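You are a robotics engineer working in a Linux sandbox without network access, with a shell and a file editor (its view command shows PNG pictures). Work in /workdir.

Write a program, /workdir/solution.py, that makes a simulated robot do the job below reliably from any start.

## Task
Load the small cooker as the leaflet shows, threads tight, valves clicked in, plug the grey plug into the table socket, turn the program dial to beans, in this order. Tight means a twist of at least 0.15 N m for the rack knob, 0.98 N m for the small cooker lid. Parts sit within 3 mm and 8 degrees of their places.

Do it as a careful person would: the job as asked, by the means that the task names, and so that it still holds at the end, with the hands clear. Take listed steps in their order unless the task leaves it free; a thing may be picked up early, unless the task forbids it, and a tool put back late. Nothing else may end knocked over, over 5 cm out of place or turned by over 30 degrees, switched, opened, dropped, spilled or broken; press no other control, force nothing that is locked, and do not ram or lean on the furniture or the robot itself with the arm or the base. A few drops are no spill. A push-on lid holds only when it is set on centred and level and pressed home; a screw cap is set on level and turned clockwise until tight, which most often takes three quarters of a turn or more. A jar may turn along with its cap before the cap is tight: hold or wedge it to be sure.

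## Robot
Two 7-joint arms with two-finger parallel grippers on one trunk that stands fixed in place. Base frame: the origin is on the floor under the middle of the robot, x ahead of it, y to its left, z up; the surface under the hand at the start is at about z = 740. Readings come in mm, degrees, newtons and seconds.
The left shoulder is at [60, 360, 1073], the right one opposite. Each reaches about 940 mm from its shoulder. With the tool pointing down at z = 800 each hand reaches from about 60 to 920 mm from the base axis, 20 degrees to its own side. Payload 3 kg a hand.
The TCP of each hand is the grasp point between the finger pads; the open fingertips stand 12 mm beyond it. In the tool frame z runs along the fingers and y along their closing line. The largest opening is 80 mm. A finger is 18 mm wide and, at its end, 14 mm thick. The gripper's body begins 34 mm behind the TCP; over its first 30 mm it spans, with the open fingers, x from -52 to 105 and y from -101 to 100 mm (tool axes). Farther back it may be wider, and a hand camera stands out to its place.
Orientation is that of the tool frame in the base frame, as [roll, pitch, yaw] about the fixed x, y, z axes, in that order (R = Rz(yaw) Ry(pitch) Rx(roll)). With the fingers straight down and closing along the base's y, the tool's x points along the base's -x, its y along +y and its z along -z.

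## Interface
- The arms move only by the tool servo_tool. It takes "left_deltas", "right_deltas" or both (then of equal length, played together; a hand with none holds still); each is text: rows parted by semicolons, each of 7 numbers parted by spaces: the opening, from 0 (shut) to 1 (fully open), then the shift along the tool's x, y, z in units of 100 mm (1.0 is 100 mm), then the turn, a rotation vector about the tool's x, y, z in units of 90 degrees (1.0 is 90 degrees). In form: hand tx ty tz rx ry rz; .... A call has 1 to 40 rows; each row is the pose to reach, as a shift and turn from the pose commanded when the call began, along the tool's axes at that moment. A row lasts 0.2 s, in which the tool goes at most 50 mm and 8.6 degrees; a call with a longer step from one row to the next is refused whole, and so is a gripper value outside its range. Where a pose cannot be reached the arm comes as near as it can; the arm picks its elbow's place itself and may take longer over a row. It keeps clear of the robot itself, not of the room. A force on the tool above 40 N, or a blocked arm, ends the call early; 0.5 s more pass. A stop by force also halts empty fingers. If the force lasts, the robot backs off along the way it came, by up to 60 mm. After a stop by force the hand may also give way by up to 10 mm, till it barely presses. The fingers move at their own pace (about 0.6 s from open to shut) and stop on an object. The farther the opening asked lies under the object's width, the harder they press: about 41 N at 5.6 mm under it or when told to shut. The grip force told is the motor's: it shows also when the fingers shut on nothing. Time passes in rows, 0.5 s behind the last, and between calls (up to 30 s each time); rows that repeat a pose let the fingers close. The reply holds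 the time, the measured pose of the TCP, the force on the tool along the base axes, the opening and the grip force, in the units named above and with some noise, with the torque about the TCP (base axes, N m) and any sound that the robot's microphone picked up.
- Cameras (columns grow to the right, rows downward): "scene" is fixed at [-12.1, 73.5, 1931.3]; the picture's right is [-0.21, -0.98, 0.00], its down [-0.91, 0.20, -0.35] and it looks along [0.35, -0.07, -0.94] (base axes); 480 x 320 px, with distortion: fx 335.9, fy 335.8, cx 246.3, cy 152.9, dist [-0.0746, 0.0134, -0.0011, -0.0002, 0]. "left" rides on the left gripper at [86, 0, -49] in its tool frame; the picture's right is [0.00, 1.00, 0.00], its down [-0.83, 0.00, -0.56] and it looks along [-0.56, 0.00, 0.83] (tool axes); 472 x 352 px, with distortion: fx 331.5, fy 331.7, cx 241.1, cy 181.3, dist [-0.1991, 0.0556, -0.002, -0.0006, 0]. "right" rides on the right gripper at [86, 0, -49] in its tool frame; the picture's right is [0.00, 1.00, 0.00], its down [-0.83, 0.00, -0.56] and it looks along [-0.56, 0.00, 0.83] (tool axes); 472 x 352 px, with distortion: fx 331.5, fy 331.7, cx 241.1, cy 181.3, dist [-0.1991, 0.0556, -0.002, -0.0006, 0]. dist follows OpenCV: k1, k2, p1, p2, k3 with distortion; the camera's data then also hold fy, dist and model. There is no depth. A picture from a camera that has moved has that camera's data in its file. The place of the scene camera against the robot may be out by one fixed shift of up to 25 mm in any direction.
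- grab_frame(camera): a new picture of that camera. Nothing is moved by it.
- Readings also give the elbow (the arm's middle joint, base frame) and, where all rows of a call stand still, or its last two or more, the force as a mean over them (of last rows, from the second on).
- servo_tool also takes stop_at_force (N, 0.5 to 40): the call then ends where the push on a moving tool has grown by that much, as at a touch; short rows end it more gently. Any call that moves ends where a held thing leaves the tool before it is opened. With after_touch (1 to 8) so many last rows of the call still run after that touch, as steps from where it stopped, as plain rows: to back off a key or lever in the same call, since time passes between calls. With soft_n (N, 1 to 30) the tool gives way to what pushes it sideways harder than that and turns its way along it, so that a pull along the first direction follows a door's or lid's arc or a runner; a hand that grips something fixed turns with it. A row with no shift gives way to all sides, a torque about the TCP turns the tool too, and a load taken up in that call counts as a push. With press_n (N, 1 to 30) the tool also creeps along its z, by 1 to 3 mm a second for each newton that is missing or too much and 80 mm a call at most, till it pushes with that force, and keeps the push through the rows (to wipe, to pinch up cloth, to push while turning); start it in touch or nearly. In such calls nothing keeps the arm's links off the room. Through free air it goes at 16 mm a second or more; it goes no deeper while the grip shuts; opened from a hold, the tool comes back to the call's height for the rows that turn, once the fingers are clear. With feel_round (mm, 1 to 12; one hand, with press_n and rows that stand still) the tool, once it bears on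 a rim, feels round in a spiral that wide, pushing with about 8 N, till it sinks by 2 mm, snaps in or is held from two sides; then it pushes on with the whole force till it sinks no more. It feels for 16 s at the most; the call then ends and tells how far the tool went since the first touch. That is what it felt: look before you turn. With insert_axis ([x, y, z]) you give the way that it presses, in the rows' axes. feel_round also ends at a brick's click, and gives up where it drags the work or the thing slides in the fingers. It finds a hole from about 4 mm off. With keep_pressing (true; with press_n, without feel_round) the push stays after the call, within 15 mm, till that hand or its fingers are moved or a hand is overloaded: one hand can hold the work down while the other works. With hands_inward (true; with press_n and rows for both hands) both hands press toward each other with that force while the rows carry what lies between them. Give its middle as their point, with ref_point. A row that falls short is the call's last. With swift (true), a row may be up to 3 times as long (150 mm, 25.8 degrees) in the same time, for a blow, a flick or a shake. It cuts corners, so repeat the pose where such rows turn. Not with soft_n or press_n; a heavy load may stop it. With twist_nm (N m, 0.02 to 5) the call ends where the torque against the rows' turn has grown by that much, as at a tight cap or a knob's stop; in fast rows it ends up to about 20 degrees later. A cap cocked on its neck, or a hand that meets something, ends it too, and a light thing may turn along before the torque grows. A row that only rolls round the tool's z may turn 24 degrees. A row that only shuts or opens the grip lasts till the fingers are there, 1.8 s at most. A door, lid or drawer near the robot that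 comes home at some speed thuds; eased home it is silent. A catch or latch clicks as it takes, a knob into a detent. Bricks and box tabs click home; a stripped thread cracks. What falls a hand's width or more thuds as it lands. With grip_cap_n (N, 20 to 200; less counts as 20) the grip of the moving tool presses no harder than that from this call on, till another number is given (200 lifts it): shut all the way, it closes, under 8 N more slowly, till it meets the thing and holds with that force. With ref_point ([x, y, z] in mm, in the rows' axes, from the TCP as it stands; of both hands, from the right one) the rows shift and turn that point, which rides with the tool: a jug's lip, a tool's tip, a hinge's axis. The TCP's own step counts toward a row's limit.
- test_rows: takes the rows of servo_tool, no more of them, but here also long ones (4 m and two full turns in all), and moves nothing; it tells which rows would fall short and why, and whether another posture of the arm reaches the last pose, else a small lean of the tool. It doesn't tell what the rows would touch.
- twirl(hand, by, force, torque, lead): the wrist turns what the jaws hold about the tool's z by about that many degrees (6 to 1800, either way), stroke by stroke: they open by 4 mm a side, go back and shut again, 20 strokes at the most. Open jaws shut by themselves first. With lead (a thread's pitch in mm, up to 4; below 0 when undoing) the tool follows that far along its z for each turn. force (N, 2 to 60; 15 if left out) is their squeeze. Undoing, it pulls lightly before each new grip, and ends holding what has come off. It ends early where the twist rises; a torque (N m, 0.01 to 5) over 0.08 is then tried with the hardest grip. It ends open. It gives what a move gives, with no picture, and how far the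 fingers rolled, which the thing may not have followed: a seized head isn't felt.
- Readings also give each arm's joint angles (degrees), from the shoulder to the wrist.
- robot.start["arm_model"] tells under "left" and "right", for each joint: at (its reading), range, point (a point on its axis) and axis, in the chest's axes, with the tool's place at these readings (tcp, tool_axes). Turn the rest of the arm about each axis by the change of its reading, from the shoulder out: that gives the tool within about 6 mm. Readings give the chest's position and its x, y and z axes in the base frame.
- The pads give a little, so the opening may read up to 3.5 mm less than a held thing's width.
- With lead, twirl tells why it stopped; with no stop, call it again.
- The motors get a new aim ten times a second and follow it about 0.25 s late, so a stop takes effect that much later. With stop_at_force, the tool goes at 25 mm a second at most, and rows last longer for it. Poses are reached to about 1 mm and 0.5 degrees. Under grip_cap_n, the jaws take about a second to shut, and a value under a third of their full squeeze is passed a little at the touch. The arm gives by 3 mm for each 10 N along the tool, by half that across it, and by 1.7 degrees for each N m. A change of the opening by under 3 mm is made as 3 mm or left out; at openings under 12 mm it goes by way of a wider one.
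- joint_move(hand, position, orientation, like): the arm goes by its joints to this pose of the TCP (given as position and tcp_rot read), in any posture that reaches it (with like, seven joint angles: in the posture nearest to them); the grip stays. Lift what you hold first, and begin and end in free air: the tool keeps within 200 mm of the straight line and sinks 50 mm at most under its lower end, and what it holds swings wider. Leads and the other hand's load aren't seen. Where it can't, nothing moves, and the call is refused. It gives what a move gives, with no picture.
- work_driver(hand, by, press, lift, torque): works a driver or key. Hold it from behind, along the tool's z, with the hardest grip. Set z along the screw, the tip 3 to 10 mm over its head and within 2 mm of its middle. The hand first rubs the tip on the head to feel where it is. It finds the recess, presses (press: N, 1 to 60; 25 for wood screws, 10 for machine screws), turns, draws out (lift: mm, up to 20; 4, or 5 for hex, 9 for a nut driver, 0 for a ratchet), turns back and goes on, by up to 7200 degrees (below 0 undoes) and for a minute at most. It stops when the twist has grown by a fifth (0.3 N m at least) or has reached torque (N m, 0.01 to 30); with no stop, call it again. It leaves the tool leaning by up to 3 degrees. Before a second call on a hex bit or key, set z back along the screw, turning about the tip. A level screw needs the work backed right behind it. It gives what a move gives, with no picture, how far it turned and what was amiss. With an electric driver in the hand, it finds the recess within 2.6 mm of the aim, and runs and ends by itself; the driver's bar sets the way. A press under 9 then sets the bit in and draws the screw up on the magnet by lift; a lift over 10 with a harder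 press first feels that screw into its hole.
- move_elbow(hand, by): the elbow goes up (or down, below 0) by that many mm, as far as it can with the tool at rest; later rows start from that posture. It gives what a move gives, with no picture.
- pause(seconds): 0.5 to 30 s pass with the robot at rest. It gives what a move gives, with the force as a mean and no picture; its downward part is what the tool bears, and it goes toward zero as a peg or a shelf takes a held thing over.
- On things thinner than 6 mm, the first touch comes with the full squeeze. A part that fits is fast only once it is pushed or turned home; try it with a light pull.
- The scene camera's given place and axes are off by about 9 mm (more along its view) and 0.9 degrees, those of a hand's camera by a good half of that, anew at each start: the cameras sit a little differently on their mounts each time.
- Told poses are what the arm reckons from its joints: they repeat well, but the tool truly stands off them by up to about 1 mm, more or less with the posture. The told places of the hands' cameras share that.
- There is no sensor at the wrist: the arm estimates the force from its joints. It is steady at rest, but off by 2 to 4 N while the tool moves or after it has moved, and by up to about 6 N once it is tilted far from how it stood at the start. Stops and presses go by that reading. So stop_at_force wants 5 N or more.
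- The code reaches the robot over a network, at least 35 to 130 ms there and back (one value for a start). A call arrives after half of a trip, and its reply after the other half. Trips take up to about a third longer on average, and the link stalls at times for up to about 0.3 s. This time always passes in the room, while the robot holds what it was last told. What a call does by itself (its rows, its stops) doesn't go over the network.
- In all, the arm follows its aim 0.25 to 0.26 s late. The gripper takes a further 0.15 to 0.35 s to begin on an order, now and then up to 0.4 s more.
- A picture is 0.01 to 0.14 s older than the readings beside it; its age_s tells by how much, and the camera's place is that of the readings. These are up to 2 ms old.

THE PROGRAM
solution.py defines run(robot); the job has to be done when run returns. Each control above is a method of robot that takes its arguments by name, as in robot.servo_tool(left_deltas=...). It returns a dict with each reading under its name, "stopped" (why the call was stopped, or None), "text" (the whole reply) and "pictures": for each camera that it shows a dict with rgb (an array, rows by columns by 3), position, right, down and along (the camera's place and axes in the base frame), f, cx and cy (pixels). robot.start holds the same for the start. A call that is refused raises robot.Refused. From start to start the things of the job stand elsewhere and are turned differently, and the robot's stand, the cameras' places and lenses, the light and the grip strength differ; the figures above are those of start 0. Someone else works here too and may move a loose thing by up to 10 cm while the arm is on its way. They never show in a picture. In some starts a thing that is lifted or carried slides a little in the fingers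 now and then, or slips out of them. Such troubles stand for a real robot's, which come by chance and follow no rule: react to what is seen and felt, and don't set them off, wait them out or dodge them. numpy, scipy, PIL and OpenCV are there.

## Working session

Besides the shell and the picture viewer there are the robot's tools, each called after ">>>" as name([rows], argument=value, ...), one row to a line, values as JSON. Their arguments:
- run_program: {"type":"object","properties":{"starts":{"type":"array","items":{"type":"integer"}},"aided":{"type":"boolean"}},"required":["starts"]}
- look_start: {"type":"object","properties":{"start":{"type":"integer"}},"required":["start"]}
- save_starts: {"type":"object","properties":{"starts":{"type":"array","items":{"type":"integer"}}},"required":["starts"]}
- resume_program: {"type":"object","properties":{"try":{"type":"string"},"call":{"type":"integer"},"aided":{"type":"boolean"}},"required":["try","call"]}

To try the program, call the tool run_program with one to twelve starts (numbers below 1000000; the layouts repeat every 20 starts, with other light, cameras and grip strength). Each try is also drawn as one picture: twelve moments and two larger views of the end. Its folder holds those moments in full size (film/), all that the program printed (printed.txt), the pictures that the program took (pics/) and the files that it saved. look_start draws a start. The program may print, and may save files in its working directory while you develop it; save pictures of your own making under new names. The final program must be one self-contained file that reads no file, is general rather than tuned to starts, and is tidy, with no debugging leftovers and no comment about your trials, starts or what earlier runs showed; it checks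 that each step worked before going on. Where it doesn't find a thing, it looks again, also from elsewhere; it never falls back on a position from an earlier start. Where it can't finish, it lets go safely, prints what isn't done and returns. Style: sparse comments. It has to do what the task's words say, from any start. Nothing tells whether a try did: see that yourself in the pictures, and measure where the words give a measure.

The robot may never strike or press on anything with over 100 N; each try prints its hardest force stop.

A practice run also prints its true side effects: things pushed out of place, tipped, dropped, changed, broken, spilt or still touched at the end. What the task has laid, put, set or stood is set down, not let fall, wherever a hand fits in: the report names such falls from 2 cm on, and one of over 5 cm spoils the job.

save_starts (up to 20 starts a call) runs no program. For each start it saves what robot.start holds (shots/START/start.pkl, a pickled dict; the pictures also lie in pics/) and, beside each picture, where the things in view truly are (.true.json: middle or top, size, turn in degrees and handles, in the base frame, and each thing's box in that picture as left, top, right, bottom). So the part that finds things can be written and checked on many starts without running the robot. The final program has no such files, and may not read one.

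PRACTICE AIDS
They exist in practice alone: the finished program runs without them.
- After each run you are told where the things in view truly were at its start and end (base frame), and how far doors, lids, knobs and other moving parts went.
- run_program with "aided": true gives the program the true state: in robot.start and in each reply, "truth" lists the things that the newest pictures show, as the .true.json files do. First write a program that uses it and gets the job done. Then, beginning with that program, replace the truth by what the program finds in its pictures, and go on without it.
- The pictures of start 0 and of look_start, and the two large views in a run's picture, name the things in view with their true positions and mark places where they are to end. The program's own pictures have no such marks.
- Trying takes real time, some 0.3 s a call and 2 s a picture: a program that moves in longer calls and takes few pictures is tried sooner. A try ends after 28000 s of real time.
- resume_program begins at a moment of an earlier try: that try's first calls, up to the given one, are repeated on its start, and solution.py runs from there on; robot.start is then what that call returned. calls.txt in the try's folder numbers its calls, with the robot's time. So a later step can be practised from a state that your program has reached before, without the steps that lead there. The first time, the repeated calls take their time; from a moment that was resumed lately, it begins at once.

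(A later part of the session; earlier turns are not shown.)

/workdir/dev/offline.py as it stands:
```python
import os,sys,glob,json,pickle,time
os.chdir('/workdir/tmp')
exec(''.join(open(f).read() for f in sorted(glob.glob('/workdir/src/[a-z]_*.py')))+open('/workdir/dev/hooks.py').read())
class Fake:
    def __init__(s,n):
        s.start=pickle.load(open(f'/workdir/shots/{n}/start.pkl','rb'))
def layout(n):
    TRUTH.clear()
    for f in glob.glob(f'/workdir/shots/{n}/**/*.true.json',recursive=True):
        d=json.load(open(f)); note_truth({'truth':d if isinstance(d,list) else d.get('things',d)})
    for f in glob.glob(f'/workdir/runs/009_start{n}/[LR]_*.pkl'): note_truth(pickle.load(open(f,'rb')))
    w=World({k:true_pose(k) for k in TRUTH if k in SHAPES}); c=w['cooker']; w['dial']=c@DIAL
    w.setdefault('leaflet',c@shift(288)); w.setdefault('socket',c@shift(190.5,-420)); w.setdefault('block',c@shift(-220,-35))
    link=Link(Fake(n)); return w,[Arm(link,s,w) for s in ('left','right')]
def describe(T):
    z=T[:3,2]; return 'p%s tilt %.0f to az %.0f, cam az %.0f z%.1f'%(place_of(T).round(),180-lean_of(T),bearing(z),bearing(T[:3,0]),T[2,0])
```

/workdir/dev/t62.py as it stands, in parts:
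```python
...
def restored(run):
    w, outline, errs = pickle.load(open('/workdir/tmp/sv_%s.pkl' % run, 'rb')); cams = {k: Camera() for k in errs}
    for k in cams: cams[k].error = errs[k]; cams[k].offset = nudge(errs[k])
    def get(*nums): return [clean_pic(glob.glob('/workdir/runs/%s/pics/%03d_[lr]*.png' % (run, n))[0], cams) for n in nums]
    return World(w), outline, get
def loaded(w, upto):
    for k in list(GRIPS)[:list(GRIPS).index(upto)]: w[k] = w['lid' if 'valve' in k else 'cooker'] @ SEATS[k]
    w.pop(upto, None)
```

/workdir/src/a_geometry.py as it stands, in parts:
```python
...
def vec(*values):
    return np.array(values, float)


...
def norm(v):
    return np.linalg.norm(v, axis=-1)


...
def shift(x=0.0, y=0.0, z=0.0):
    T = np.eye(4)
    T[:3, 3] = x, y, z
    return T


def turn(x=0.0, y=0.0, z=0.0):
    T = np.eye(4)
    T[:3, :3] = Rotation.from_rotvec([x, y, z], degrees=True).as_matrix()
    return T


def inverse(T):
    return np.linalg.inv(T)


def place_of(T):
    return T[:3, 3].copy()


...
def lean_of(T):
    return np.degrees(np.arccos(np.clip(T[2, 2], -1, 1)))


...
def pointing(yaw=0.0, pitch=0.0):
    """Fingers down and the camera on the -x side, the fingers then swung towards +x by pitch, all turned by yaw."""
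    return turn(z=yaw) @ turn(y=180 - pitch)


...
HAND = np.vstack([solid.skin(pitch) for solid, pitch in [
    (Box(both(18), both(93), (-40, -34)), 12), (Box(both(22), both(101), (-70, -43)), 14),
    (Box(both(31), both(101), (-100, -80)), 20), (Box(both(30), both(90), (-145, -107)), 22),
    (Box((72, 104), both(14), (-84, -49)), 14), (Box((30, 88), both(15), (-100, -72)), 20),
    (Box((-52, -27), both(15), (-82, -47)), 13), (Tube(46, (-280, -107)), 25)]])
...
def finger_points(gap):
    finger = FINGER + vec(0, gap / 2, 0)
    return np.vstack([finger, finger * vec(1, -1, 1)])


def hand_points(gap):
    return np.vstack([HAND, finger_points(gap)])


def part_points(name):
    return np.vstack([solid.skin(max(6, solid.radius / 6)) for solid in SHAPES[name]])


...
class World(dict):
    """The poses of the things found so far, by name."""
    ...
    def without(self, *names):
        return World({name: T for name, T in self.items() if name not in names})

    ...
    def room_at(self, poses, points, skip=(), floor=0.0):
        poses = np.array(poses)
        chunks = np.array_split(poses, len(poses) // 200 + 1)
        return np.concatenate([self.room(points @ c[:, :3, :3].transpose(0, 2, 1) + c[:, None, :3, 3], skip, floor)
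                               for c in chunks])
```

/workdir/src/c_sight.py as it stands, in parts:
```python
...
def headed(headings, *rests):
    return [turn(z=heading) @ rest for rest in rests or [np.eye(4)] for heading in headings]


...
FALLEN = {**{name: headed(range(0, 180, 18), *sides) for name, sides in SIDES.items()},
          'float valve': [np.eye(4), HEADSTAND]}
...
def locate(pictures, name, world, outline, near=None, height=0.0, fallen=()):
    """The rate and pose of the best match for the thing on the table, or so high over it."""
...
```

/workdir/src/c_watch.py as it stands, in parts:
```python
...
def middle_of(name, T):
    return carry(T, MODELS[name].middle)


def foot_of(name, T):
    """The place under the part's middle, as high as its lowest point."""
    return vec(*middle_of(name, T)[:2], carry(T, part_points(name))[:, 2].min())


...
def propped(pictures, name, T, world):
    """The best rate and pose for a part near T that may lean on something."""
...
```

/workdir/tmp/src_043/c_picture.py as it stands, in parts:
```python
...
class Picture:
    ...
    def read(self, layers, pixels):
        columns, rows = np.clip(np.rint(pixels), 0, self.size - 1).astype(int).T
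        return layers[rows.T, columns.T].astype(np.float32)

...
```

```bash
cd /workdir; cat src/c_sight.py; cat dev/t62.py dev/mkresume.py dev/t60.py
```

```text
class Habit:
    """How to look for a thing on the table: the agreement that makes it sure, a ring on which its colour shows,
    the step of the search, the poses in which it may rest and the headings to try once its place is known."""

    def __init__(self, sure, colour, radius, height, pitch, rests=(np.eye(4),), spins=()):
        self.sure, self.colour, self.ring = sure, COLOURS.index(colour), ring(radius, height, 12 if radius else 1)
        self.pitch, self.rests, self.spins = pitch, rests, spins


def ring(radius, height, count):
    a = np.linspace(0, 2 * np.pi, count, endpoint=False)
    return np.c_[radius * np.cos(a), radius * np.sin(a), height + 0 * a]


def on_side(height, middle, lean=90):
    return shift(z=height) @ turn(y=-lean) @ shift(z=-middle)


def headed(headings, *rests):
    return [turn(z=heading) @ rest for rest in rests or [np.eye(4)] for heading in headings]


# How the small parts lie when they have toppled; the float valve only leans so far that it falls flat.
SIDES = {'knob': [on_side(15.3, 11)], 'steam valve': [on_side(13.5, 12)], 'float valve': [on_side(11.5, 12, 120)],
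         'drip cup': [on_side(11.7, 21) @ turn(z=-90), on_side(19.8, 21)]}
HEADSTAND = shift(z=23.6) @ turn(x=180)

HABITS = {
    'cooker': Habit(.35, 'dark', 106, 185, 9, spins=range(0, 360, 5)),
    'leaflet': Habit(.28, 'plain', 20, 200, 10, headed((-8, 0, 8), shift(70))),
    'pot': Habit(.45, 'plain', 95, 140, 8),
    'lid': Habit(.42, 'dark', 95, 40, 8, spins=range(0, 360, 5)),
    'bean pan': Habit(.42, 'blue', 80, 38, 7),
    'rice pan': Habit(.42, 'yellow', 80, 38, 7),
    'rack': Habit(.42, 'plain', 66, 15, 6, spins=range(0, 120, 6)),
    'socket': Habit(.35, 'white', 0, 47, 6, headed((-20, 0, 20))),
    'spoon': Habit(.5, 'white', 12, 7, 7, headed(range(0, 360, 9), on_side(6.7, 32))),
    'block': Habit(.5, 'wood', 10, 15, 4, headed(range(0, 90, 18))),
    'plug': Habit(.37, 'plain', 6, 16, 4, headed(range(0, 360, 20), shift(14))),
    'knob': Habit(.45, 'red', 6, 14, 4),
    'drip cup': Habit(.5, 'plain', 5, 22, 4, headed(range(0, 180, 18))),
    'steam valve': Habit(.34, 'grey', 6, 14, 4),
    'float valve': Habit(.3, 'red', 0, 7, 3, headed(range(0, 360, 24), on_side(6.5, 17))),
}
# How else a part may rest once it has fallen.
FALLEN = {**{name: headed(range(0, 180, 18), *sides) for name, sides in SIDES.items()},
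          'float valve': [np.eye(4), HEADSTAND]}
GLIMPSE = .12  # the least share of a thing's edges that a picture has to show
# How far a fit may shift and turn a thing.
SETTLED, FLAT, AFLOAT, TUMBLED = (1, 1, 0, 0, 0, 2), (8, 8, 0, 0, 0, 10), (8, 8, 8, 0, 0, 10), (10, 10, 10, 20, 20, 20)


def table_grid(pitch, near=None):
    low, high = (vec(100, -900), vec(1200, 900)) if near is None else (near[:2] - 135, near[:2] + 135)
    x, y = np.meshgrid(*(np.arange(a, b, pitch) for a, b in zip(low, high)))
    return np.dstack([x, y, np.full(x.shape, TABLE)])


def table_outline(pictures):
    """The straight edges round the green top, as rows of an outward normal and an offset."""
    grid, green = table_grid(8), 0
    for picture in pictures:
        pixels, inside = picture.project(grid)
        green = np.maximum(green, picture.read(picture.paints[..., -1], pixels) * inside)
    green = cv2.morphologyEx((green > .6).astype(np.uint8), cv2.MORPH_OPEN, np.ones((5, 5)))
    count, labels = cv2.connectedComponents(green)
    if count < 2:
        raise Failed('the table was not found')
    return ConvexHull(grid[labels == np.bincount(labels[green > 0]).argmax()][:, :2]).equations


def distinct(rated, count, spacing):
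    """The best rated poses that lie apart from each other."""
    chosen = []
    for rate, T in sorted(rated, key=lambda pair: -pair[0]):
        if len(chosen) < count and all(norm(place_of(T) - place_of(other)) > spacing for _, other in chosen):
            chosen.append((rate, T))
    return chosen


def bridging(name, places):
    """The spoon is long enough to lie across the gap between the table and the robot's foot plate."""
    return (places[..., 0] < 230) & (np.abs(places[..., 1]) < 260) & (name == 'spoon')


def scan(picture, name, places, rests, world):
    """Rated poses at which the thing may rest on the table, by one picture."""
    habit = HABITS[name]
    pixels, inside = picture.project(places[:, None] + habit.ring)
    paint = picture.read(cv2.dilate(picture.paints[..., habit.colour].astype(np.float32), np.ones((3, 3))), pixels)
    places = places[(inside.mean(1) > .5) & ((paint * inside).sum(1) > .65 * inside.sum(1))]
    pixels, inside = picture.project(places[:, None] + ring(MODELS[name].size + 15, 0, 12))
    amid_green = (picture.read(picture.paints[..., -1], pixels) * inside).sum(1) > 1.5
    places = places[amid_green | bridging(name, places) | (places[:, 2] > TABLE)]
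    middles = places + habit.ring.mean(0)
    behind = middles + (middles - picture.eye) * habit.ring[0, 2] / (picture.eye[2] - middles[:, 2:])
    places = places[~world.hides(behind, picture.eye)]
    tiles, rated = np.floor(places[:, :2] / 110) @ vec(1, 100), []
    for tile, rest in itertools.product(set(tiles), rests):
        poses = np.tile(rest, ((tiles == tile).sum(), 1, 1))
        poses[:, :3, 3] += places[tiles == tile]
        typical = poses.mean(0)
        edges, spots = picture.facing(name, typical)
        rates = picture.rate(name, edges[::len(edges) // 70 + 1], spots[::len(spots) // 20 + 1], poses,
                             habit.pitch * picture.scale(place_of(typical)) / 2.2)
        rated += [(rates[i], poses[i]) for i in np.argsort(-rates)[:3] if rates[i] > .05]
    return rated


def agreement(pictures, name, T, world, blur=0.0):
    """How well the pictures agree with the thing standing at T, blurred by so many mm."""
    total = weights = 0
    for picture in pictures:
        edges, spots, share = picture.features(name, T, world)
        if share > GLIMPSE:
            scale = picture.scale(place_of(T))
            total += share ** 2 * scale * picture.rate(name, edges, spots, T[None], blur * scale)[0]
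            weights += share ** 2 * scale
    return total / (weights or 1)


def fitted(pictures, name, T, world, reaches, freedom=FLAT, frame=None):
    unknown = Unknown(name, T, freedom, frame)
    sightings = [(picture, unknown) for picture in pictures if picture.features(name, T, world)[2] > GLIMPSE]
    adjust(sightings, world, reaches)
    return unknown.pose


def respun(pictures, name, T, world):
    """T turned to the heading that the pictures agree with best."""
    return max([T] + [T @ turn(z=a) for a in HABITS[name].spins if a],
               key=lambda other: agreement(pictures, name, other, world, 4))


def inland(outline, places):
    return -(places[..., :2] @ outline[:, :2].T + outline[:, 2]).max(-1)


def locate(pictures, name, world, outline, near=None, height=0.0, fallen=()):
    """The rate and pose of the best match for the thing on the table, or so high over it."""
    world, habit = world.without(name, 'wall'), HABITS[name]  # the wall may stand farther back than is assumed
    places = table_grid(habit.pitch, near)
    places = places[(inland(outline, places) > (8 if fallen else -10)) | bridging(name, places)] + UP * height
    rated = [pair for picture in pictures
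             for pair in distinct(scan(picture, name, places, [*habit.rests, *fallen], world), 6 if fallen else 3, 10)
             if not fallen or picture.features(name, pair[1], world)[2] > .55]
    rated = [(agreement(pictures, name, T, world, habit.pitch), T) for _, T in distinct(rated, 12, 6)]
    best = 0, None
    for _, T in distinct(rated, 2 if habit.spins else 4, 10):
        T = fitted(pictures, name, T, world, (8, 4))
        if habit.spins:
            T = respun(pictures, name, T, world)
        T = fitted(pictures, name, T, world, (4, 2))
        rate = agreement(pictures, name, T, world)
        if rate > best[0] and world.room_at([T], part_points(name), floor=1000)[0] > (-40 if name == 'leaflet' else -5):
            best = rate, T
    return best


def snapped(picture, name, T, world, span, freedom=FLAT):
    """The pose within span of T at which the thing fits the picture best."""
    edges, spots, _ = picture.features(name, T, world)
    steps = [np.linspace(-span, span, 9) if free else [0] for free in freedom[:3]]
    poses = np.array([shift(*step) @ T for step in itertools.product(*steps)])
    blur = span / 8 * picture.scale(place_of(T))
    best = poses[picture.rate(name, edges, spots[::len(spots) // 30 + 1], poses, blur).argmax()]
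    return fitted([picture], name, best, world, (2 + 2 * blur, 3, 2), freedom)


def calibrate(pictures, cooker):
    """Finds the cameras' errors from several views of the cooker; returns its pose."""
    empty, cameras = World(), list({picture.camera for picture in pictures})
    for span in (30, 14, 8):
        seeming = {picture: snapped(picture, 'cooker', cooker, empty, span, AFLOAT) for picture in pictures
                   if picture.features('cooker', cooker, empty)[2] > .4}
        unknown = Unknown('cooker', put_at(cooker, vec(*cooker[:2, 3], TABLE)), (20, 20, 0, 0, 0, 10))
        sightings = [(picture, unknown) for picture in seeming]
        adjust(sightings, empty, (2,), cameras, seeming)
        adjust(sightings, empty, (4, 2), cameras)
        cooker = respun(pictures, 'cooker', unknown.pose, empty)
    return cooker
__name__='x'; exec(open('/workdir/dev/t60.py').read())
def restored(run):
    w, outline, errs = pickle.load(open('/workdir/tmp/sv_%s.pkl' % run, 'rb')); cams = {k: Camera() for k in errs}
    for k in cams: cams[k].error = errs[k]; cams[k].offset = nudge(errs[k])
    def get(*nums): return [clean_pic(glob.glob('/workdir/runs/%s/pics/%03d_[lr]*.png' % (run, n))[0], cams) for n in nums]
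    return World(w), outline, get
def loaded(w, upto):
    for k in list(GRIPS)[:list(GRIPS).index(upto)]: w[k] = w['lid' if 'valve' in k else 'cooker'] @ SEATS[k]
    w.pop(upto, None)
"""Writes dev/tail.py: goes on with a clean run's job from the given step (after its offline survey by t60)."""
import pickle, sys, numpy as np
run, step = sys.argv[1:3]; retry = len(sys.argv) > 3
w, o, e = pickle.load(open('/workdir/tmp/sv_%s.pkl' % run, 'rb'))
open('/workdir/dev/tail.py', 'w').write('''
def restore(job):
    job.world.update({k: np.array(v) for k, v in %r.items()}); job.sight.outline = np.array(%r)
    for arm, e in zip(job.arms, %r):
        c = job.sight.cameras[arm]; c.error = np.array(e); c.offset = nudge(c.error)
    names = list(job.steps()); step = %r
    for name in names[:names.index(step)]:
        job.done.append(name)
        if name in SEATS: job.world[name] = job.seat(name)
    steps = {k: v for k, v in job.steps().items() if k not in job.done}
    if %r:
        job.last_seen[step] = middle_of(step, job.seat(step)); job.world.pop(step, None); first = [1]; old = steps[step]
        def once():
            if first: first.pop(); raise Failed('resumed')
            old()
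        steps[step] = once
    job.steps = lambda: steps; job.sight.survey = lambda: None
def run(robot):
    DEV['log'] = open('log.txt', 'w'); DEV['t0'] = time.time()
    try: job = Job(robot); restore(job); job.run()
    except Exception: say(traceback.format_exc()); raise
''' % ({k: v.tolist() for k, v in w.items()}, o.tolist(), [e['left'].tolist(), e['right'].tolist()], step, retry))
"""Replays the survey of a clean run from its saved pictures."""
exec(open('/workdir/dev/vlib.py').read())
DEV["log"] = open("/dev/null", "w")
from PIL import Image
def clean_pic(f, cams):
    pic = json.load(open(f[:-4] + '.json')); pic['rgb'] = np.array(Image.open(f).convert('RGB')); side = f[:-4].split('_')[-1]
    C = np.eye(4); C[:3, :3] = np.array([pic['right'], pic['down'], pic['along']]).T; C[:3, 3] = pic['position']
    p = Picture(pic, cams[side], C @ inverse(MOUNT), 80); p.rgb = pic['rgb']; p.file = f; p.side = side; return p
def files(run):
    return [f for f in sorted(glob.glob('/workdir/runs/%s/pics/*_[lr]*.png' % run), key=lambda f: int(f.split('/')[-1].split('_')[0])) if '/000_' not in f]
def clean_survey(run):
    cams = {'left': Camera(), 'right': Camera()}; P = [clean_pic(f, cams) for f in files(run)[:14]]
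    s = Sight.__new__(Sight); s.world = w = World(robot=np.eye(4)); s.cameras = cams
    cooker = locate(P[:8], 'cooker', w, table_outline(P[:8]))[1]
    s.place_cooker(calibrate(P, cooker)); s.outline = table_outline(P); s.find(P, 'leaflet', place_of(w['cooker'] @ shift(220)))
    found = ['cooker'] + [name for name in list(HABITS)[2:] if s.find(P, name)]
    unknowns = [Unknown(name, w[name], SETTLED) for name in found]
    adjust(list(itertools.product(P, unknowns)), w, (3, 2), list(cams.values()))
    w.update({u.name: u.pose for u in unknowns}); s.place_cooker(w['cooker'])
    pickle.dump((dict(w), s.outline, {k: c.error for k, c in cams.items()}), open('/workdir/tmp/sv_%s.pkl' % run, 'wb'))
    return cams, w
if __name__ == '__main__':
    for run in sys.argv[1:]:
        cams, w = clean_survey(run); print(run, place_of(w['cooker']), [c.error for c in cams.values()], list(w))
```

```bash
cd /workdir; export OMP_NUM_THREADS=1 OPENBLAS_NUM_THREADS=1; cp -r src tmp/src_046; cat dev/vlib.py | head -20; head -40 dev/t69.py; (python dev/t60.py 047_start1252 & python dev/t60.py 047_start1253; wait) 2>&1 | cut -c1-200; grep -n "^SHAPES\|^HAND\|^def finger_points\|^def hand_points\|^def pointing\|^def part_points" -A14 src/a_geometry.py src/b_arm.py | cut -d- -f3- | head -150
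```

```text
exec(open('/workdir/dev/offline.py').read())
np.set_printoptions(precision=2, suppress=True, linewidth=200)
def truth_world(truth, prior=None):
    TRUTH.clear(); note_truth({'truth':truth}); w=World()
    for k in TRUTH:
        if k in MODELS and k!='leaflet':
            w[k]=true_pose(k)
    return w
def load(f,cams):
    o=pickle.load(open(f,'rb')); side=o.get('side') or ('left' if os.path.basename(f)[0]=='L' else 'right'); pic=o['pic']
    if isinstance(o.get('pose'),np.ndarray): tool=o['pose']
    else:
        C=np.eye(4); C[:3,:3]=np.array([pic['right'],pic['down'],pic['along']]).T; C[:3,3]=pic['position']
        M=np.eye(4); M[:3,:3]=np.array([[0,1,0],[-.8266,0,-.5627],[-.5627,0,.8266]]).T; M[:3,3]=86,0,-49; tool=C@inverse(M)
    p=Picture(pic,cams[side],tool,o.get('gap',80)); p.truth=o.get('truth') or []; p.file=f; p.side=side; p.rgb=pic["rgb"]; return p
def overlay(p,items,world,sc=2,gam=.7,crop=None):
    im=cv2.resize((255*(p.rgb[...,::-1]/255.)**gam).astype(np.uint8),None,fx=sc,fy=sc,interpolation=cv2.INTER_CUBIC); us=[]
    for name,T in items:
        e,s,_=p.features(name,T,world); m=MODELS[name]
        for u in p.project(carry(T,m.points[e]))[0]:
"""What fetch would do, with moves taken as done; then with the carry failing."""
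exec(open('/workdir/dev/t68.py').read().split("if __name__")[0].replace("if __name__", "if 0 and __name__") if False else open('/workdir/dev/t61.py').read().split("if __name__")[0] + 'def errand_of' + open('/workdir/dev/t68.py').read().split('def errand_of')[1].split("if __name__")[0])
n, name = int(sys.argv[1]), sys.argv[2]
job = setup(n, name); w = job.world
def move_aside(name, plan):
    print('   aside', plan.arm.side, '%.0f' % plan.cost, describe(plan.take), '->', describe(plan.leave)); w[name] = plan.leave @ inverse(plan.grip.tool)
job.move_aside = move_aside; job.take = lambda name, plan: True
for i in range(4):
    t = time.time()
    try: p = job.fetch(errand_of(job, name))
    except Failed as e: print(e); break
    print(p.arm.side, '%.0f' % p.cost, describe(p.take), '->', describe(p.leave), 't %.0f' % (time.time() - t))
    job.shunned += [(p.arm, p.take), (p.arm, p.leave)]
047_start1253 [540.99 -23.89 740.  ] [array([-0.87, -8.9 , -6.03, -0.06,  0.42,  0.01]), array([ 0.56, -2.47,  6.83, -0.1 ,  0.75,  0.19])] ['robot', 'cooker', 'dial', 'leaflet', 'pot', 'lid', 'bean p
047_start1252 [639.44  25.45 740.  ] [array([-3.34,  6.56,  0.64,  0.03, -0.12, -0.17]), array([-2.75, -0.37, -4.49, -0.43, -0.4 , -0.02])] ['robot', 'cooker', 'dial', 'leaflet', 'pot', 'lid', 'bean p
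src/a_geometry.py:93:def pointing(yaw=0.0, pitch=0.0):
    """Fingers down and the camera on the -x side, the fingers then swung towards +x by pitch, all turned by yaw."""
    return turn(z=yaw) @ turn(y=180 - pitch)


def heading_change(A, B):
    q = Rotation.from_matrix(B[:3, :3] @ A[:3, :3].T).as_quat()
    return wrap(2 * np.degrees(np.arctan2(q[2], q[3])))


def between(A, B, step, angle, spin=0):
    """Poses after A up to B in even steps; spin adds whole turns about the upright."""
    yaw = heading_change(A, B)
    swing = rotvec_of(turn(z=-yaw) @ B @ inverse(A))
    yaw += 360 * spin

src/a_geometry.py:182:SHAPES = {
    'robot': [Tube(80, (0, 420), None, shift(60, y, TABLE)) for y in both(360)],
    'cooker': [Tube(115, (0, RIM), 93), Tube(100, (0, 60)), Box((-121, -100), both(54), (40, 162)),
               Box((110, 139), both(29), (166, 183), turn(z=65)), Box((110, 139), both(29), (166, 183), turn(z=-115)),
               Box((-25, 6), both(29), (-45, 0), SPOON_HOLDER), Box(both(24), (-16, 25), (-28, 0), CUP_HOLDER)],
    'dial': [Tube(19, (0, 23), None, turn(y=-90))],
    'leaflet': [Box((-97, 100), both(230), (145, 159)), Box((-88, 100), both(223), (0, 145)),
                Box((0, 90), both(213), (0, 332), LEAFLET)],
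    'wall': [Box((100, 200), both(900), (0, 900))],
    'socket': [Box((0, 10), both(43), (4, 89)), Box((10, 54), both(46), (0, 93))],
    'block': [Box(both(18), both(18), (0, 16))],
    'pot': [Tube(93, (0, 140), 90), Tube(100, (137, 140), 90)],
    'rack': [Tube(71, (0, 17)), Tube(6, (0, 100)), Tube(3, (100, 112))],
    'bean pan': [Tube(82, (0, 42), 79), Tube(82, (0, 26)), Tube(13, (0, 42))],
    'rice pan': [Tube(82, (0, 42), 79), Tube(82, (0, 26)), Tube(13, (0, 42))],

src/a_geometry.py:207:HAND = np.vstack([solid.skin(pitch) for solid, pitch in [
    (Box(both(18), both(93), (-40, -34)), 12), (Box(both(22), both(101), (-70, -43)), 14),
    (Box(both(31), both(101), (-100, -80)), 20), (Box(both(30), both(90), (-145, -107)), 22),
    (Box((72, 104), both(14), (-84, -49)), 14), (Box((30, 88), both(15), (-100, -72)), 20),
    (Box((-52, -27), both(15), (-82, -47)), 13), (Tube(46, (-280, -107)), 25)]])
FINGER = np.vstack([Box(both(9), (0, 14), (-8, 12)).skin(7), Box(both(10), (3, 20), (-18, -12)).skin(9),
                    Box(both(11), (5, 26), (-34, -22)).skin(11)])


src/a_geometry.py:216:def finger_points(gap):
    finger = FINGER + vec(0, gap / 2, 0)
    return np.vstack([finger, finger * vec(1, -1, 1)])


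src/a_geometry.py:221:def hand_points(gap):
    return np.vstack([HAND, finger_points(gap)])


src/a_geometry.py:225:def part_points(name):
    return np.vstack([solid.skin(max(6, solid.radius / 6)) for solid in SHAPES[name]])


def hidden(solids, points, eye):
    result, sight = np.zeros(len(points), bool), eye - points
    rays = unit(sight)
    for T, solid in solids:
        frame = T @ solid.frame
        towards = eye - frame[:3, 3]
        if len(points) and towards @ towards - (rays @ towards).max() ** 2 < solid.radius ** 2:
            result |= solid.hides((points - frame[:3, 3]) @ frame[:3, :3], sight @ frame[:3, :3])
    return result
```

```bash
cd /workdir; sed -n 420,640p src/e_job.py; grep -n "^class World" -A45 src/a_geometry.py src/b_arm.py | cut -d- -f3-
```

```text
                swivel(-4)
                if not arm.touch(UP * 25, 17):
                    break
                arm.line(raised(arm.pose, begun[2, 3] - arm.pose[2, 3]), 5)
            raise Failed('the lid does not lock')
        self.let_go(arm, 30)
        self.confirm(arm, 'lid', self.seat('lid'))
        self.sight.refit(self.check_cooker(), 'lid', self.world['lid'], SETTLED)

    def try_sideways(self, arm):
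        """A valve that has slid up in the fingers only seems to be in its hole; one that is in resists a push."""
        start = raised(arm.pose, 1)
        arm.line(start)
        held = arm.line(start @ shift(y=5), .8, stop_at_force=5)['stopped']
        arm.line(start if held else raised(start, 15))
        if not held:
            raise Failed('the %s does not go in' % arm.load)

    def fit_valve(self, name, entry):
        goal, clicks = self.seat(name), self.link.clicks
        arm, home = self.bring(name, raised(goal, 4), entry)
        self.insert(arm, home, 3, 4, 6)
        if name == 'steam valve':
            arm.press(DOWN, 22, 5)
        elif self.link.clicks == clicks:
            self.try_sideways(arm)
        self.let_go(arm, 13, upward=True)
        self.confirm(arm, name, raised(goal, 5 * (self.link.clicks == clicks)), 10)
        tops = [put_at(goal, place_of(self.world[name])) @ S @ shift(0, 7, 36) @ pointing() for S in ROUND]
        top = self.easiest(arm, name, tops, 0)
        for force in (22, 30):
            if self.link.clicks > clicks:
                return
            arm.opening = 0
            arm.bring(raised(top, 30), [top])
            arm.go(raised(top, 10))
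            arm.touch(DOWN * 16, 6)
            arm.press(DOWN, force, 5)
            arm.line(raised(arm.pose, 70), 25)
            self.confirm(arm, name, goal)
        if self.link.clicks == clicks:
            raise Failed('the %s does not click in' % name)

    def stow_cup(self):
        goal = self.seat('drip cup')
        arm, home = self.bring('drip cup', goal, 28)
        self.insert(arm, home, 8, 4, 6)
        self.let_go(arm)
        self.confirm(arm, 'drip cup', goal, 5)

    def stow_spoon(self):
        """Dragged over the holder the spoon would turn in the fingers, so the slot is sought by single touches."""
        goal = self.seat('spoon')
        arm, home = self.bring('spoon', goal, 53)
        for aside in (0, 2.2, -2.2, 4.4, -4.4, 6.6, -6.6):
            arm.go(raised(shift(*goal[:3, 0] * aside) @ home, 53))
            if not arm.touch(DOWN * 18, 6):
                arm.touch(DOWN * 43, 8)
            if -5.5 < arm.short_of(home, DOWN) < 10:
                self.let_go(arm)
                return self.stand_spoon(arm, goal)
            arm.line(raised(arm.pose, 53 - arm.short_of(home, DOWN)), 10)
        raise Failed('the spoon does not go in')

    def stand_spoon(self, arm, goal):
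        """The slot is so wide that the spoon may lean in it; a slow push with one finger stands it up."""
        astride = self.easiest(arm, 'spoon', [backed(goal @ shift(z=162) @ pointing(yaw, pitch), 4)
                                              for yaw in both(90) for pitch in (-60, -45, -30, 30, 45, 60)], 70)
        for push in (13.5, 14.5, 12.5, 15.5, 13.5, 0):
            if not self.sight.sight_spoon(arm, goal):
                return self.confirm(arm, 'spoon', goal, 5)
            lean, arm.opening = rotvec_of(inverse(goal) @ self.world['spoon'])[1], 44
            if abs(lean) < 1.1:
                return
            if not push or not arm.travel(raised(astride, 45), [astride]):
                break
            end = shift(*goal[:3, 0] * -np.sign(lean) * push) @ astride
            arm.line(astride, 5, stop_at_force=9)
            arm.play(between(astride, end, .6, 5) + [end] * 3 + between(end, astride, 3, 5))
            arm.line(raised(astride, 60), 15)
        print('The spoon leans a little in its holder.')

    def plug_in(self):
        if 'socket' not in self.world:
            self.sight.search('socket')
        socket = self.world['socket']
        yaws = bearing(socket[:3, 0]) + vec(-30, 0, 30)
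        pictures = self.sight.inspect(place_of(socket @ shift(z=45)), 220, 2, yaws, (48, 58))
        if not self.sight.follow_up(pictures, 'socket'):
            raise Failed('the socket was not found')
        goal, way = self.world['socket'] @ shift(-3, 0, 34.8), self.world['socket'][:3, 0]
        clicks = self.link.clicks
        arm, home = self.bring('plug', goal, 26, way)
        self.insert(arm, home, 15, 3, 7, way)
        for force in (28, 30, 30):
            if self.link.clicks == clicks:
                arm.press(way, force)
        if self.link.clicks == clicks:
            arm.line(shift(*-way * 30) @ arm.pose, 10)
            raise Failed('the plug does not go home')
        self.let_go(arm, 18)
        self.confirm(arm, 'plug', goal)

    def set_dial(self):
        pivot = self.world['cooker'] @ DIAL

        def tool(roll, back=0):
            return pivot @ turn(x=roll) @ shift(-20 - back) @ pointing(180, -75)

        onward = [tool(-48), tool(0), tool(45)]
        for arm in sorted(self.arms, key=lambda arm: arm.chain.best_postures(np.array([onward]), self.world)[1][0]):
            arm.partner.park()
            arm.opening = 55
            if arm.travel(tool(0, 50), onward):
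                break
        else:
            raise Failed('the dial is out of reach')
        for _ in range(6):
            angle = self.sight.dial_angle(self.sight.look(arm))
            if angle > BEANS - 3.5:
                return
            roll = (angle + 55) % 90 - 55
            arm.opening = 55 if round((angle - roll) / 90) % 2 else 36
            arm.go(tool(roll, 26))
            arm.line(tool(roll), 5, stop_at_force=8)
            arm.jaws(0, grip_cap_n=20)
            roll = min(45, roll + BEANS + 4 - angle)
            arm.line(tool(roll), 5, 5)
            arm.jaws(arm.gap + 20)
            arm.line(tool(roll, 26), 10)
            arm.go(tool(0, 50))
        raise Failed('the dial does not reach beans')

    def steps(self):
        return {
            'pot': self.load_pot,
            'rack': self.load_rack,
            'bean pan': lambda: self.load_pan('bean pan', 'rack'),
            'rice pan': lambda: self.load_pan('rice pan', 'bean pan'),
            'knob': self.screw_knob,
            'centring': self.centre_stack,
            'lid': self.lock_lid,
            'steam valve': lambda: self.fit_valve('steam valve', 14),
            'float valve': lambda: self.fit_valve('float valve', 12),
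            'drip cup': self.stow_cup,
            'spoon': self.stow_spoon,
            'plug': self.plug_in,
            'dial': self.set_dial,
        }

    def attempt(self, name, step):
        for tries in range(1, 6):
            try:
                if tries > 1 and self.sight.outline is not None:
                    self.recover()
                    self.check_cooker()
                    if name in SEATS and name not in self.world and self.landed(name):
                        return
                return step()
            except Failed as failure:
                if tries == 5:
                    raise
                print('Trying again, as %s.' % failure)

    def withdraw(self, arm):
        """Sets down whatever the hand still holds and takes the hand away."""
        if arm.holding:
            arm.touch(DOWN * (arm.pose[2, 3] - TABLE))
            self.let_go(arm)
        arm.travel(raised(arm.pose, max(0, 1100 - arm.pose[2, 3])))

    def run(self):
        steps = self.steps()
        try:
            self.attempt('survey', self.sight.survey)
            for name, step in steps.items():
                self.attempt(name, step)
                self.done.append(name)
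                self.shunned.clear()
        except Failed as failure:
            undone = [name for name in steps if name not in self.done]
            print('Stopped, as %s. Not done: %s.' % (failure, ', '.join(undone)))
        for tidy_up in [self.recover] + [lambda arm=arm: self.withdraw(arm) for arm in self.arms]:
            try:
                tidy_up()
            except Failed as failure:
                print('While clearing the hands:', failure)


def run(robot):
    Job(robot).run()
src/a_geometry.py:240:class World(dict):
    """The poses of the things found so far, by name."""

    def room(self, points, skip=(), floor=0.0, far=60.0):
        """The least distance, up to far, from each set of points to the things and to the table less floor."""
        least = np.minimum(points[..., 2].min(-1) - TABLE + floor, far)
        low, high = points.min(-2), points.max(-2)
        for name, T in self.items():
            for solid in SHAPES[name] if name not in skip else ():
                frame = T @ solid.frame
                middle = frame[:3, 3]
                near = norm(np.clip(middle, low, high) - middle) - solid.radius < least
                if near.any():
                    local = (points[near] - middle) @ frame[:3, :3]
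                    least[near] = np.minimum(least[near], solid.distance(local).min(-1))
        return least

    def without(self, *names):
        return World({name: T for name, T in self.items() if name not in names})

    def hides(self, points, eye):
        """Which of the points cannot be seen from eye for the things in the way."""
        return hidden([(T, solid) for name, T in self.items() for solid in SHAPES[name]], points, eye)

    def room_at(self, poses, points, skip=(), floor=0.0):
        poses = np.array(poses)
        chunks = np.array_split(poses, len(poses) // 200 + 1)
        return np.concatenate([self.room(points @ c[:, :3, :3].transpose(0, 2, 1) + c[:, None, :3, 3], skip, floor)
                               for c in chunks])
```

```bash
cd /workdir; export OMP_NUM_THREADS=1 OPENBLAS_NUM_THREADS=1; cat dev/t61.py | head -40
cat > dev/t70.py <<'E'
exec(open('/workdir/dev/t62.py').read())
w, outline, get = restored('047_start1253'); w['wall'] = w['leaflet']; loaded(w, 'float valve')
name = 'float valve'; P = get(390, 393, 396)
r, T = locate(P, name, w, outline, vec(500, -150, 740), 0, FALLEN[name]); w[name] = T
print(r, place_of(T), middle_of(name, T), T[:3, 2], (inverse(w['cooker']) @ T)[:3, 3], norm(middle_of(name, T)[:2] - w['cooker'][:2, 3]))
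pickle.dump((dict(w), outline), open('/workdir/tmp/w1253.pkl', 'wb'))
for yaw in (0, 15, 30, 165, 180, 195, 345):
    row = []
    for pitch in (-75, -65, -60, -55, -50, -45, -35, -20, 0, 15, 30, 40, 50):
        tool = T @ shift(-7, 0, 17) @ turn(y=90) @ turn(z=yaw) @ shift(-4 * np.sign(pitch), 0, 14.5 + abs(pitch) / 18) @ pointing(0, pitch)
        row.append('%d:%.0f/%.0f/%.0f' % (pitch, w.room_at([tool], finger_points(26), [name], floor=15)[0], w.room_at([tool], HAND, [name], floor=15)[0], World().room_at([tool], hand_points(26))[0]))
    print(yaw, *row)
E
cat > dev/t71.py <<'E'
exec(open('/workdir/dev/t62.py').read())
w, outline, get = restored('047_start1252'); w['wall'] = w['leaflet']; w.pop('pot')
def leaning(radius, height, lean):
    return shift(z=radius * np.sin(np.radians(lean))) @ shift(-height * np.sin(np.radians(lean))) @ turn(y=lean)
fall = headed(range(0, 360, 45), leaning(90, 140, 15))
for nums in [(92, 95), (100, 104, 107, 111)]:
    P = get(*nums)
    for f in ((), fall):
        t = time.time(); r, T = locate(P, 'pot', w, outline, None, 0, f)
        print(nums, len(f), r, None if T is None else (middle_of('pot', T), T[:3, 2]), time.time() - t)
        r, T = locate(P, 'pot', w.without('bean pan'), outline, None, 0, f)
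        print('   no pan', r, None if T is None else (middle_of('pot', T), T[:3, 2]))
        if T is not None:
            t = time.time(); r, T = propped(P, 'pot', T, w); print('   propped', r, T @ vec(0, 0, 70, 1), T[:3, 2], lean_of(T), w.room_at([T], part_points('pot'), floor=1000), foot_of('pot', T), time.time() - t)
E
(python dev/t70.py > tmp/o70.txt 2>&1 & python dev/t71.py > tmp/o71.txt 2>&1; wait); cat tmp/o70.txt tmp/o71.txt
```

```text
"""Monte Carlo: a part is moved by 50-100 mm; is there still a way to take it?"""
exec(open('/workdir/dev/offline.py').read())
DEV['log'] = open('/dev/null', 'w'); print_ = print
import re, builtins
SV = {}
for f in sorted(glob.glob('/workdir/runs/02[5-9]_start*/survey.pkl')): SV[int(re.search(r'start(\d+)', f).group(1)) % 20] = f
ORDER = list(GRIPS)
def setup(n, name):
    job = Job(Fake(n)); w, job.sight.outline = pickle.load(open(SV[n], 'rb')); job.world.update(w)
    for k in ORDER[:ORDER.index(name)]:
        job.world[k] = job.seat(k); job.done.append(k)
    return job
class Moved(Exception): pass
def verdict(job, name):
    def move_aside(name, plan): raise Moved
    job.move_aside = move_aside
    goal = job.seat(name) if name != 'plug' else job.world['socket'] @ shift(-3, 0, 34.8)
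    goal = {'pot': raised(goal, 17), 'bean pan': raised(goal, 44), 'lid': goal @ turn(z=36)}.get(name, goal)
    errand = Errand(name, spins(name, goal), GRIPS[name], {'pot': 146, 'rack': 175}.get(name, 50), 66 * (name == 'lid'))
    plan = make_plan(job.world, job.arms, errand)
    if plan: return 'direct %.0f' % plan.cost
    try:
        job.make_room(errand, plan)
    except Moved: return 'room'
    try: job.plucking(name); return 'pluck'
    except Failed: return 'NONE'
if __name__ == '__main__':
    rng = np.random.default_rng(int(sys.argv[1])); t0 = time.time()
    while time.time() - t0 < float(sys.argv[2]):
        n = int(rng.integers(20)); name = ORDER[rng.integers(10)]; job = setup(n, name); w = job.world
        if name not in w: continue
        for _ in range(50):
            a, d = rng.uniform(0, 360), rng.uniform(50, 100); T = shift(*carry(turn(z=a), vec(d, 0, 0))) @ about(shift(*middle_of(name, w[name])), turn(z=rng.uniform(-30, 30)), w[name])
            pts = carry(T, part_points(name))
            if w.room(pts[None], [name, 'robot'], floor=100)[0] > 8 and inland(job.sight.outline, pts).min() > 5: break
        else: continue
        w[name] = T; print(n, name, (middle_of(name, T) - place_of(w['cooker']))[:2].round(), 'room %.0f' % w.room(pts[None], [name], floor=100)[0], verdict(job, name), T.round(4).tolist(), flush=True)
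0.400968352624636 [ 488.43 -152.97  746.5 ] [ 493.19 -142.17  746.52] [0.4  0.91 0.  ] [ -53.28 -128.79    6.5 ] 127.57731297266204
0 -75:-2/-5/-20 -65:-3/5/-10 -60:-3/2/-4 -55:-3/-8/1 -50:-3/-11/2 -45:-3/-11/2 -35:-3/-11/1 -20:-1/-12/1 0:-3/-12/2 15:-11/-25/1 30:-11/-28/1 40:-11/-27/-13 50:-14/-28/-31
15 -75:-6/-5/-20 -65:-6/5/-10 -60:-7/-1/-4 -55:-7/-10/1 -50:-7/-11/2 -45:-7/-10/2 -35:-6/-11/1 -20:-4/-12/1 0:-7/-11/2 15:-11/-25/1 30:-11/-28/1 40:-15/-27/-13 50:-18/-28/-31
30 -75:-11/-5/-20 -65:-11/5/-10 -60:-11/-4/-4 -55:-11/-9/1 -50:-11/-9/2 -45:-11/-10/2 -35:-10/-11/1 -20:-9/-14/1 0:-11/-11/2 15:-13/-25/1 30:-20/-28/1 40:-24/-29/-13 50:-27/-29/-31
165 -75:-20/-30/-20 -65:-22/-28/-10 -60:-22/-30/-4 -55:-21/-29/1 -50:-20/-30/2 -45:-19/-30/2 -35:-15/-28/1 -20:-11/-20/1 0:-9/-12/2 15:-5/-10/1 30:-7/-11/1 40:-8/-2/-13 50:-9/-16/-31
180 -75:-16/-30/-20 -65:-16/-28/-10 -60:-15/-30/-4 -55:-15/-29/1 -50:-14/-30/2 -45:-12/-30/2 -35:-11/-28/1 -20:-11/-20/1 0:-3/-11/2 15:-0/-11/1 30:-2/-10/1 40:-3/2/-13 50:-3/-16/-31
195 -75:-18/-30/-20 -65:-20/-28/-10 -60:-20/-30/-4 -55:-19/-29/1 -50:-18/-30/2 -45:-17/-30/2 -35:-13/-28/1 -20:-11/-20/1 0:-7/-12/2 15:-4/-11/1 30:-6/-11/1 40:-6/-1/-13 50:-7/-16/-31
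345 -75:-7/-5/-20 -65:-8/5/-10 -60:-8/-1/-4 -55:-9/-11/1 -50:-9/-11/2 -45:-8/-11/2 -35:-8/-11/1 -20:-6/-12/1 0:-9/-11/2 15:-11/-25/1 30:-13/-28/1 40:-17/-27/-13 50:-20/-29/-31
(92, 95) 0 0.20073445751537064 (array([808.02, 436.79, 819.26]), array([0., 0., 1.])) 0.46398401260375977
   no pan 0.22415176259524144 (array([797.13, 438.17, 819.26]), array([0., 0., 1.]))
   propped 0.5920460925197523 [789.87 443.9  827.78   1.  ] [ 0.26 -0.1   0.96] 15.893272507748307 [7.7] [792.28 442.98 735.02] 0.6039011478424072
(92, 95) 8 0.6390044175819538 (array([787.76, 438.85, 839.85]), array([ 0.23, -0.12,  0.97])) 0.4572460651397705
   no pan 0.6390044175819538 (array([787.76, 438.85, 839.85]), array([ 0.23, -0.12,  0.97]))
   propped 0.824843481305076 [786.17 441.91 832.89   1.  ] [ 0.26 -0.18  0.95] 18.133761668494405 [7.12] [788.58 440.26 737.42] 0.6074342727661133
(100, 104, 107, 111) 0 0.26532981779005 (array([847.96, 418.8 , 819.26]), array([0., 0., 1.])) 0.7042338848114014
   no pan 0.26532981779005 (array([847.96, 418.8 , 819.26]), array([0., 0., 1.]))
   propped 0.503897228131909 [827.8  431.13 797.41   1.  ] [ 0.25 -0.13  0.96] 16.65577139301254 [-0.96] [830.2  429.92 703.7 ] 0.6549975872039795
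(100, 104, 107, 111) 8 0.6165965484552735 (array([788.51, 439.17, 839.85]), array([ 0.22, -0.13,  0.97])) 1.110825777053833
   no pan 0.6165965484552735 (array([788.51, 439.17, 839.85]), array([ 0.22, -0.13,  0.97]))
   propped 0.7845087851300225 [785.27 442.05 832.26   1.  ] [ 0.27 -0.17  0.95] 18.48501335834043 [5.7] [787.76 440.42 736.43] 0.6651477813720703
```

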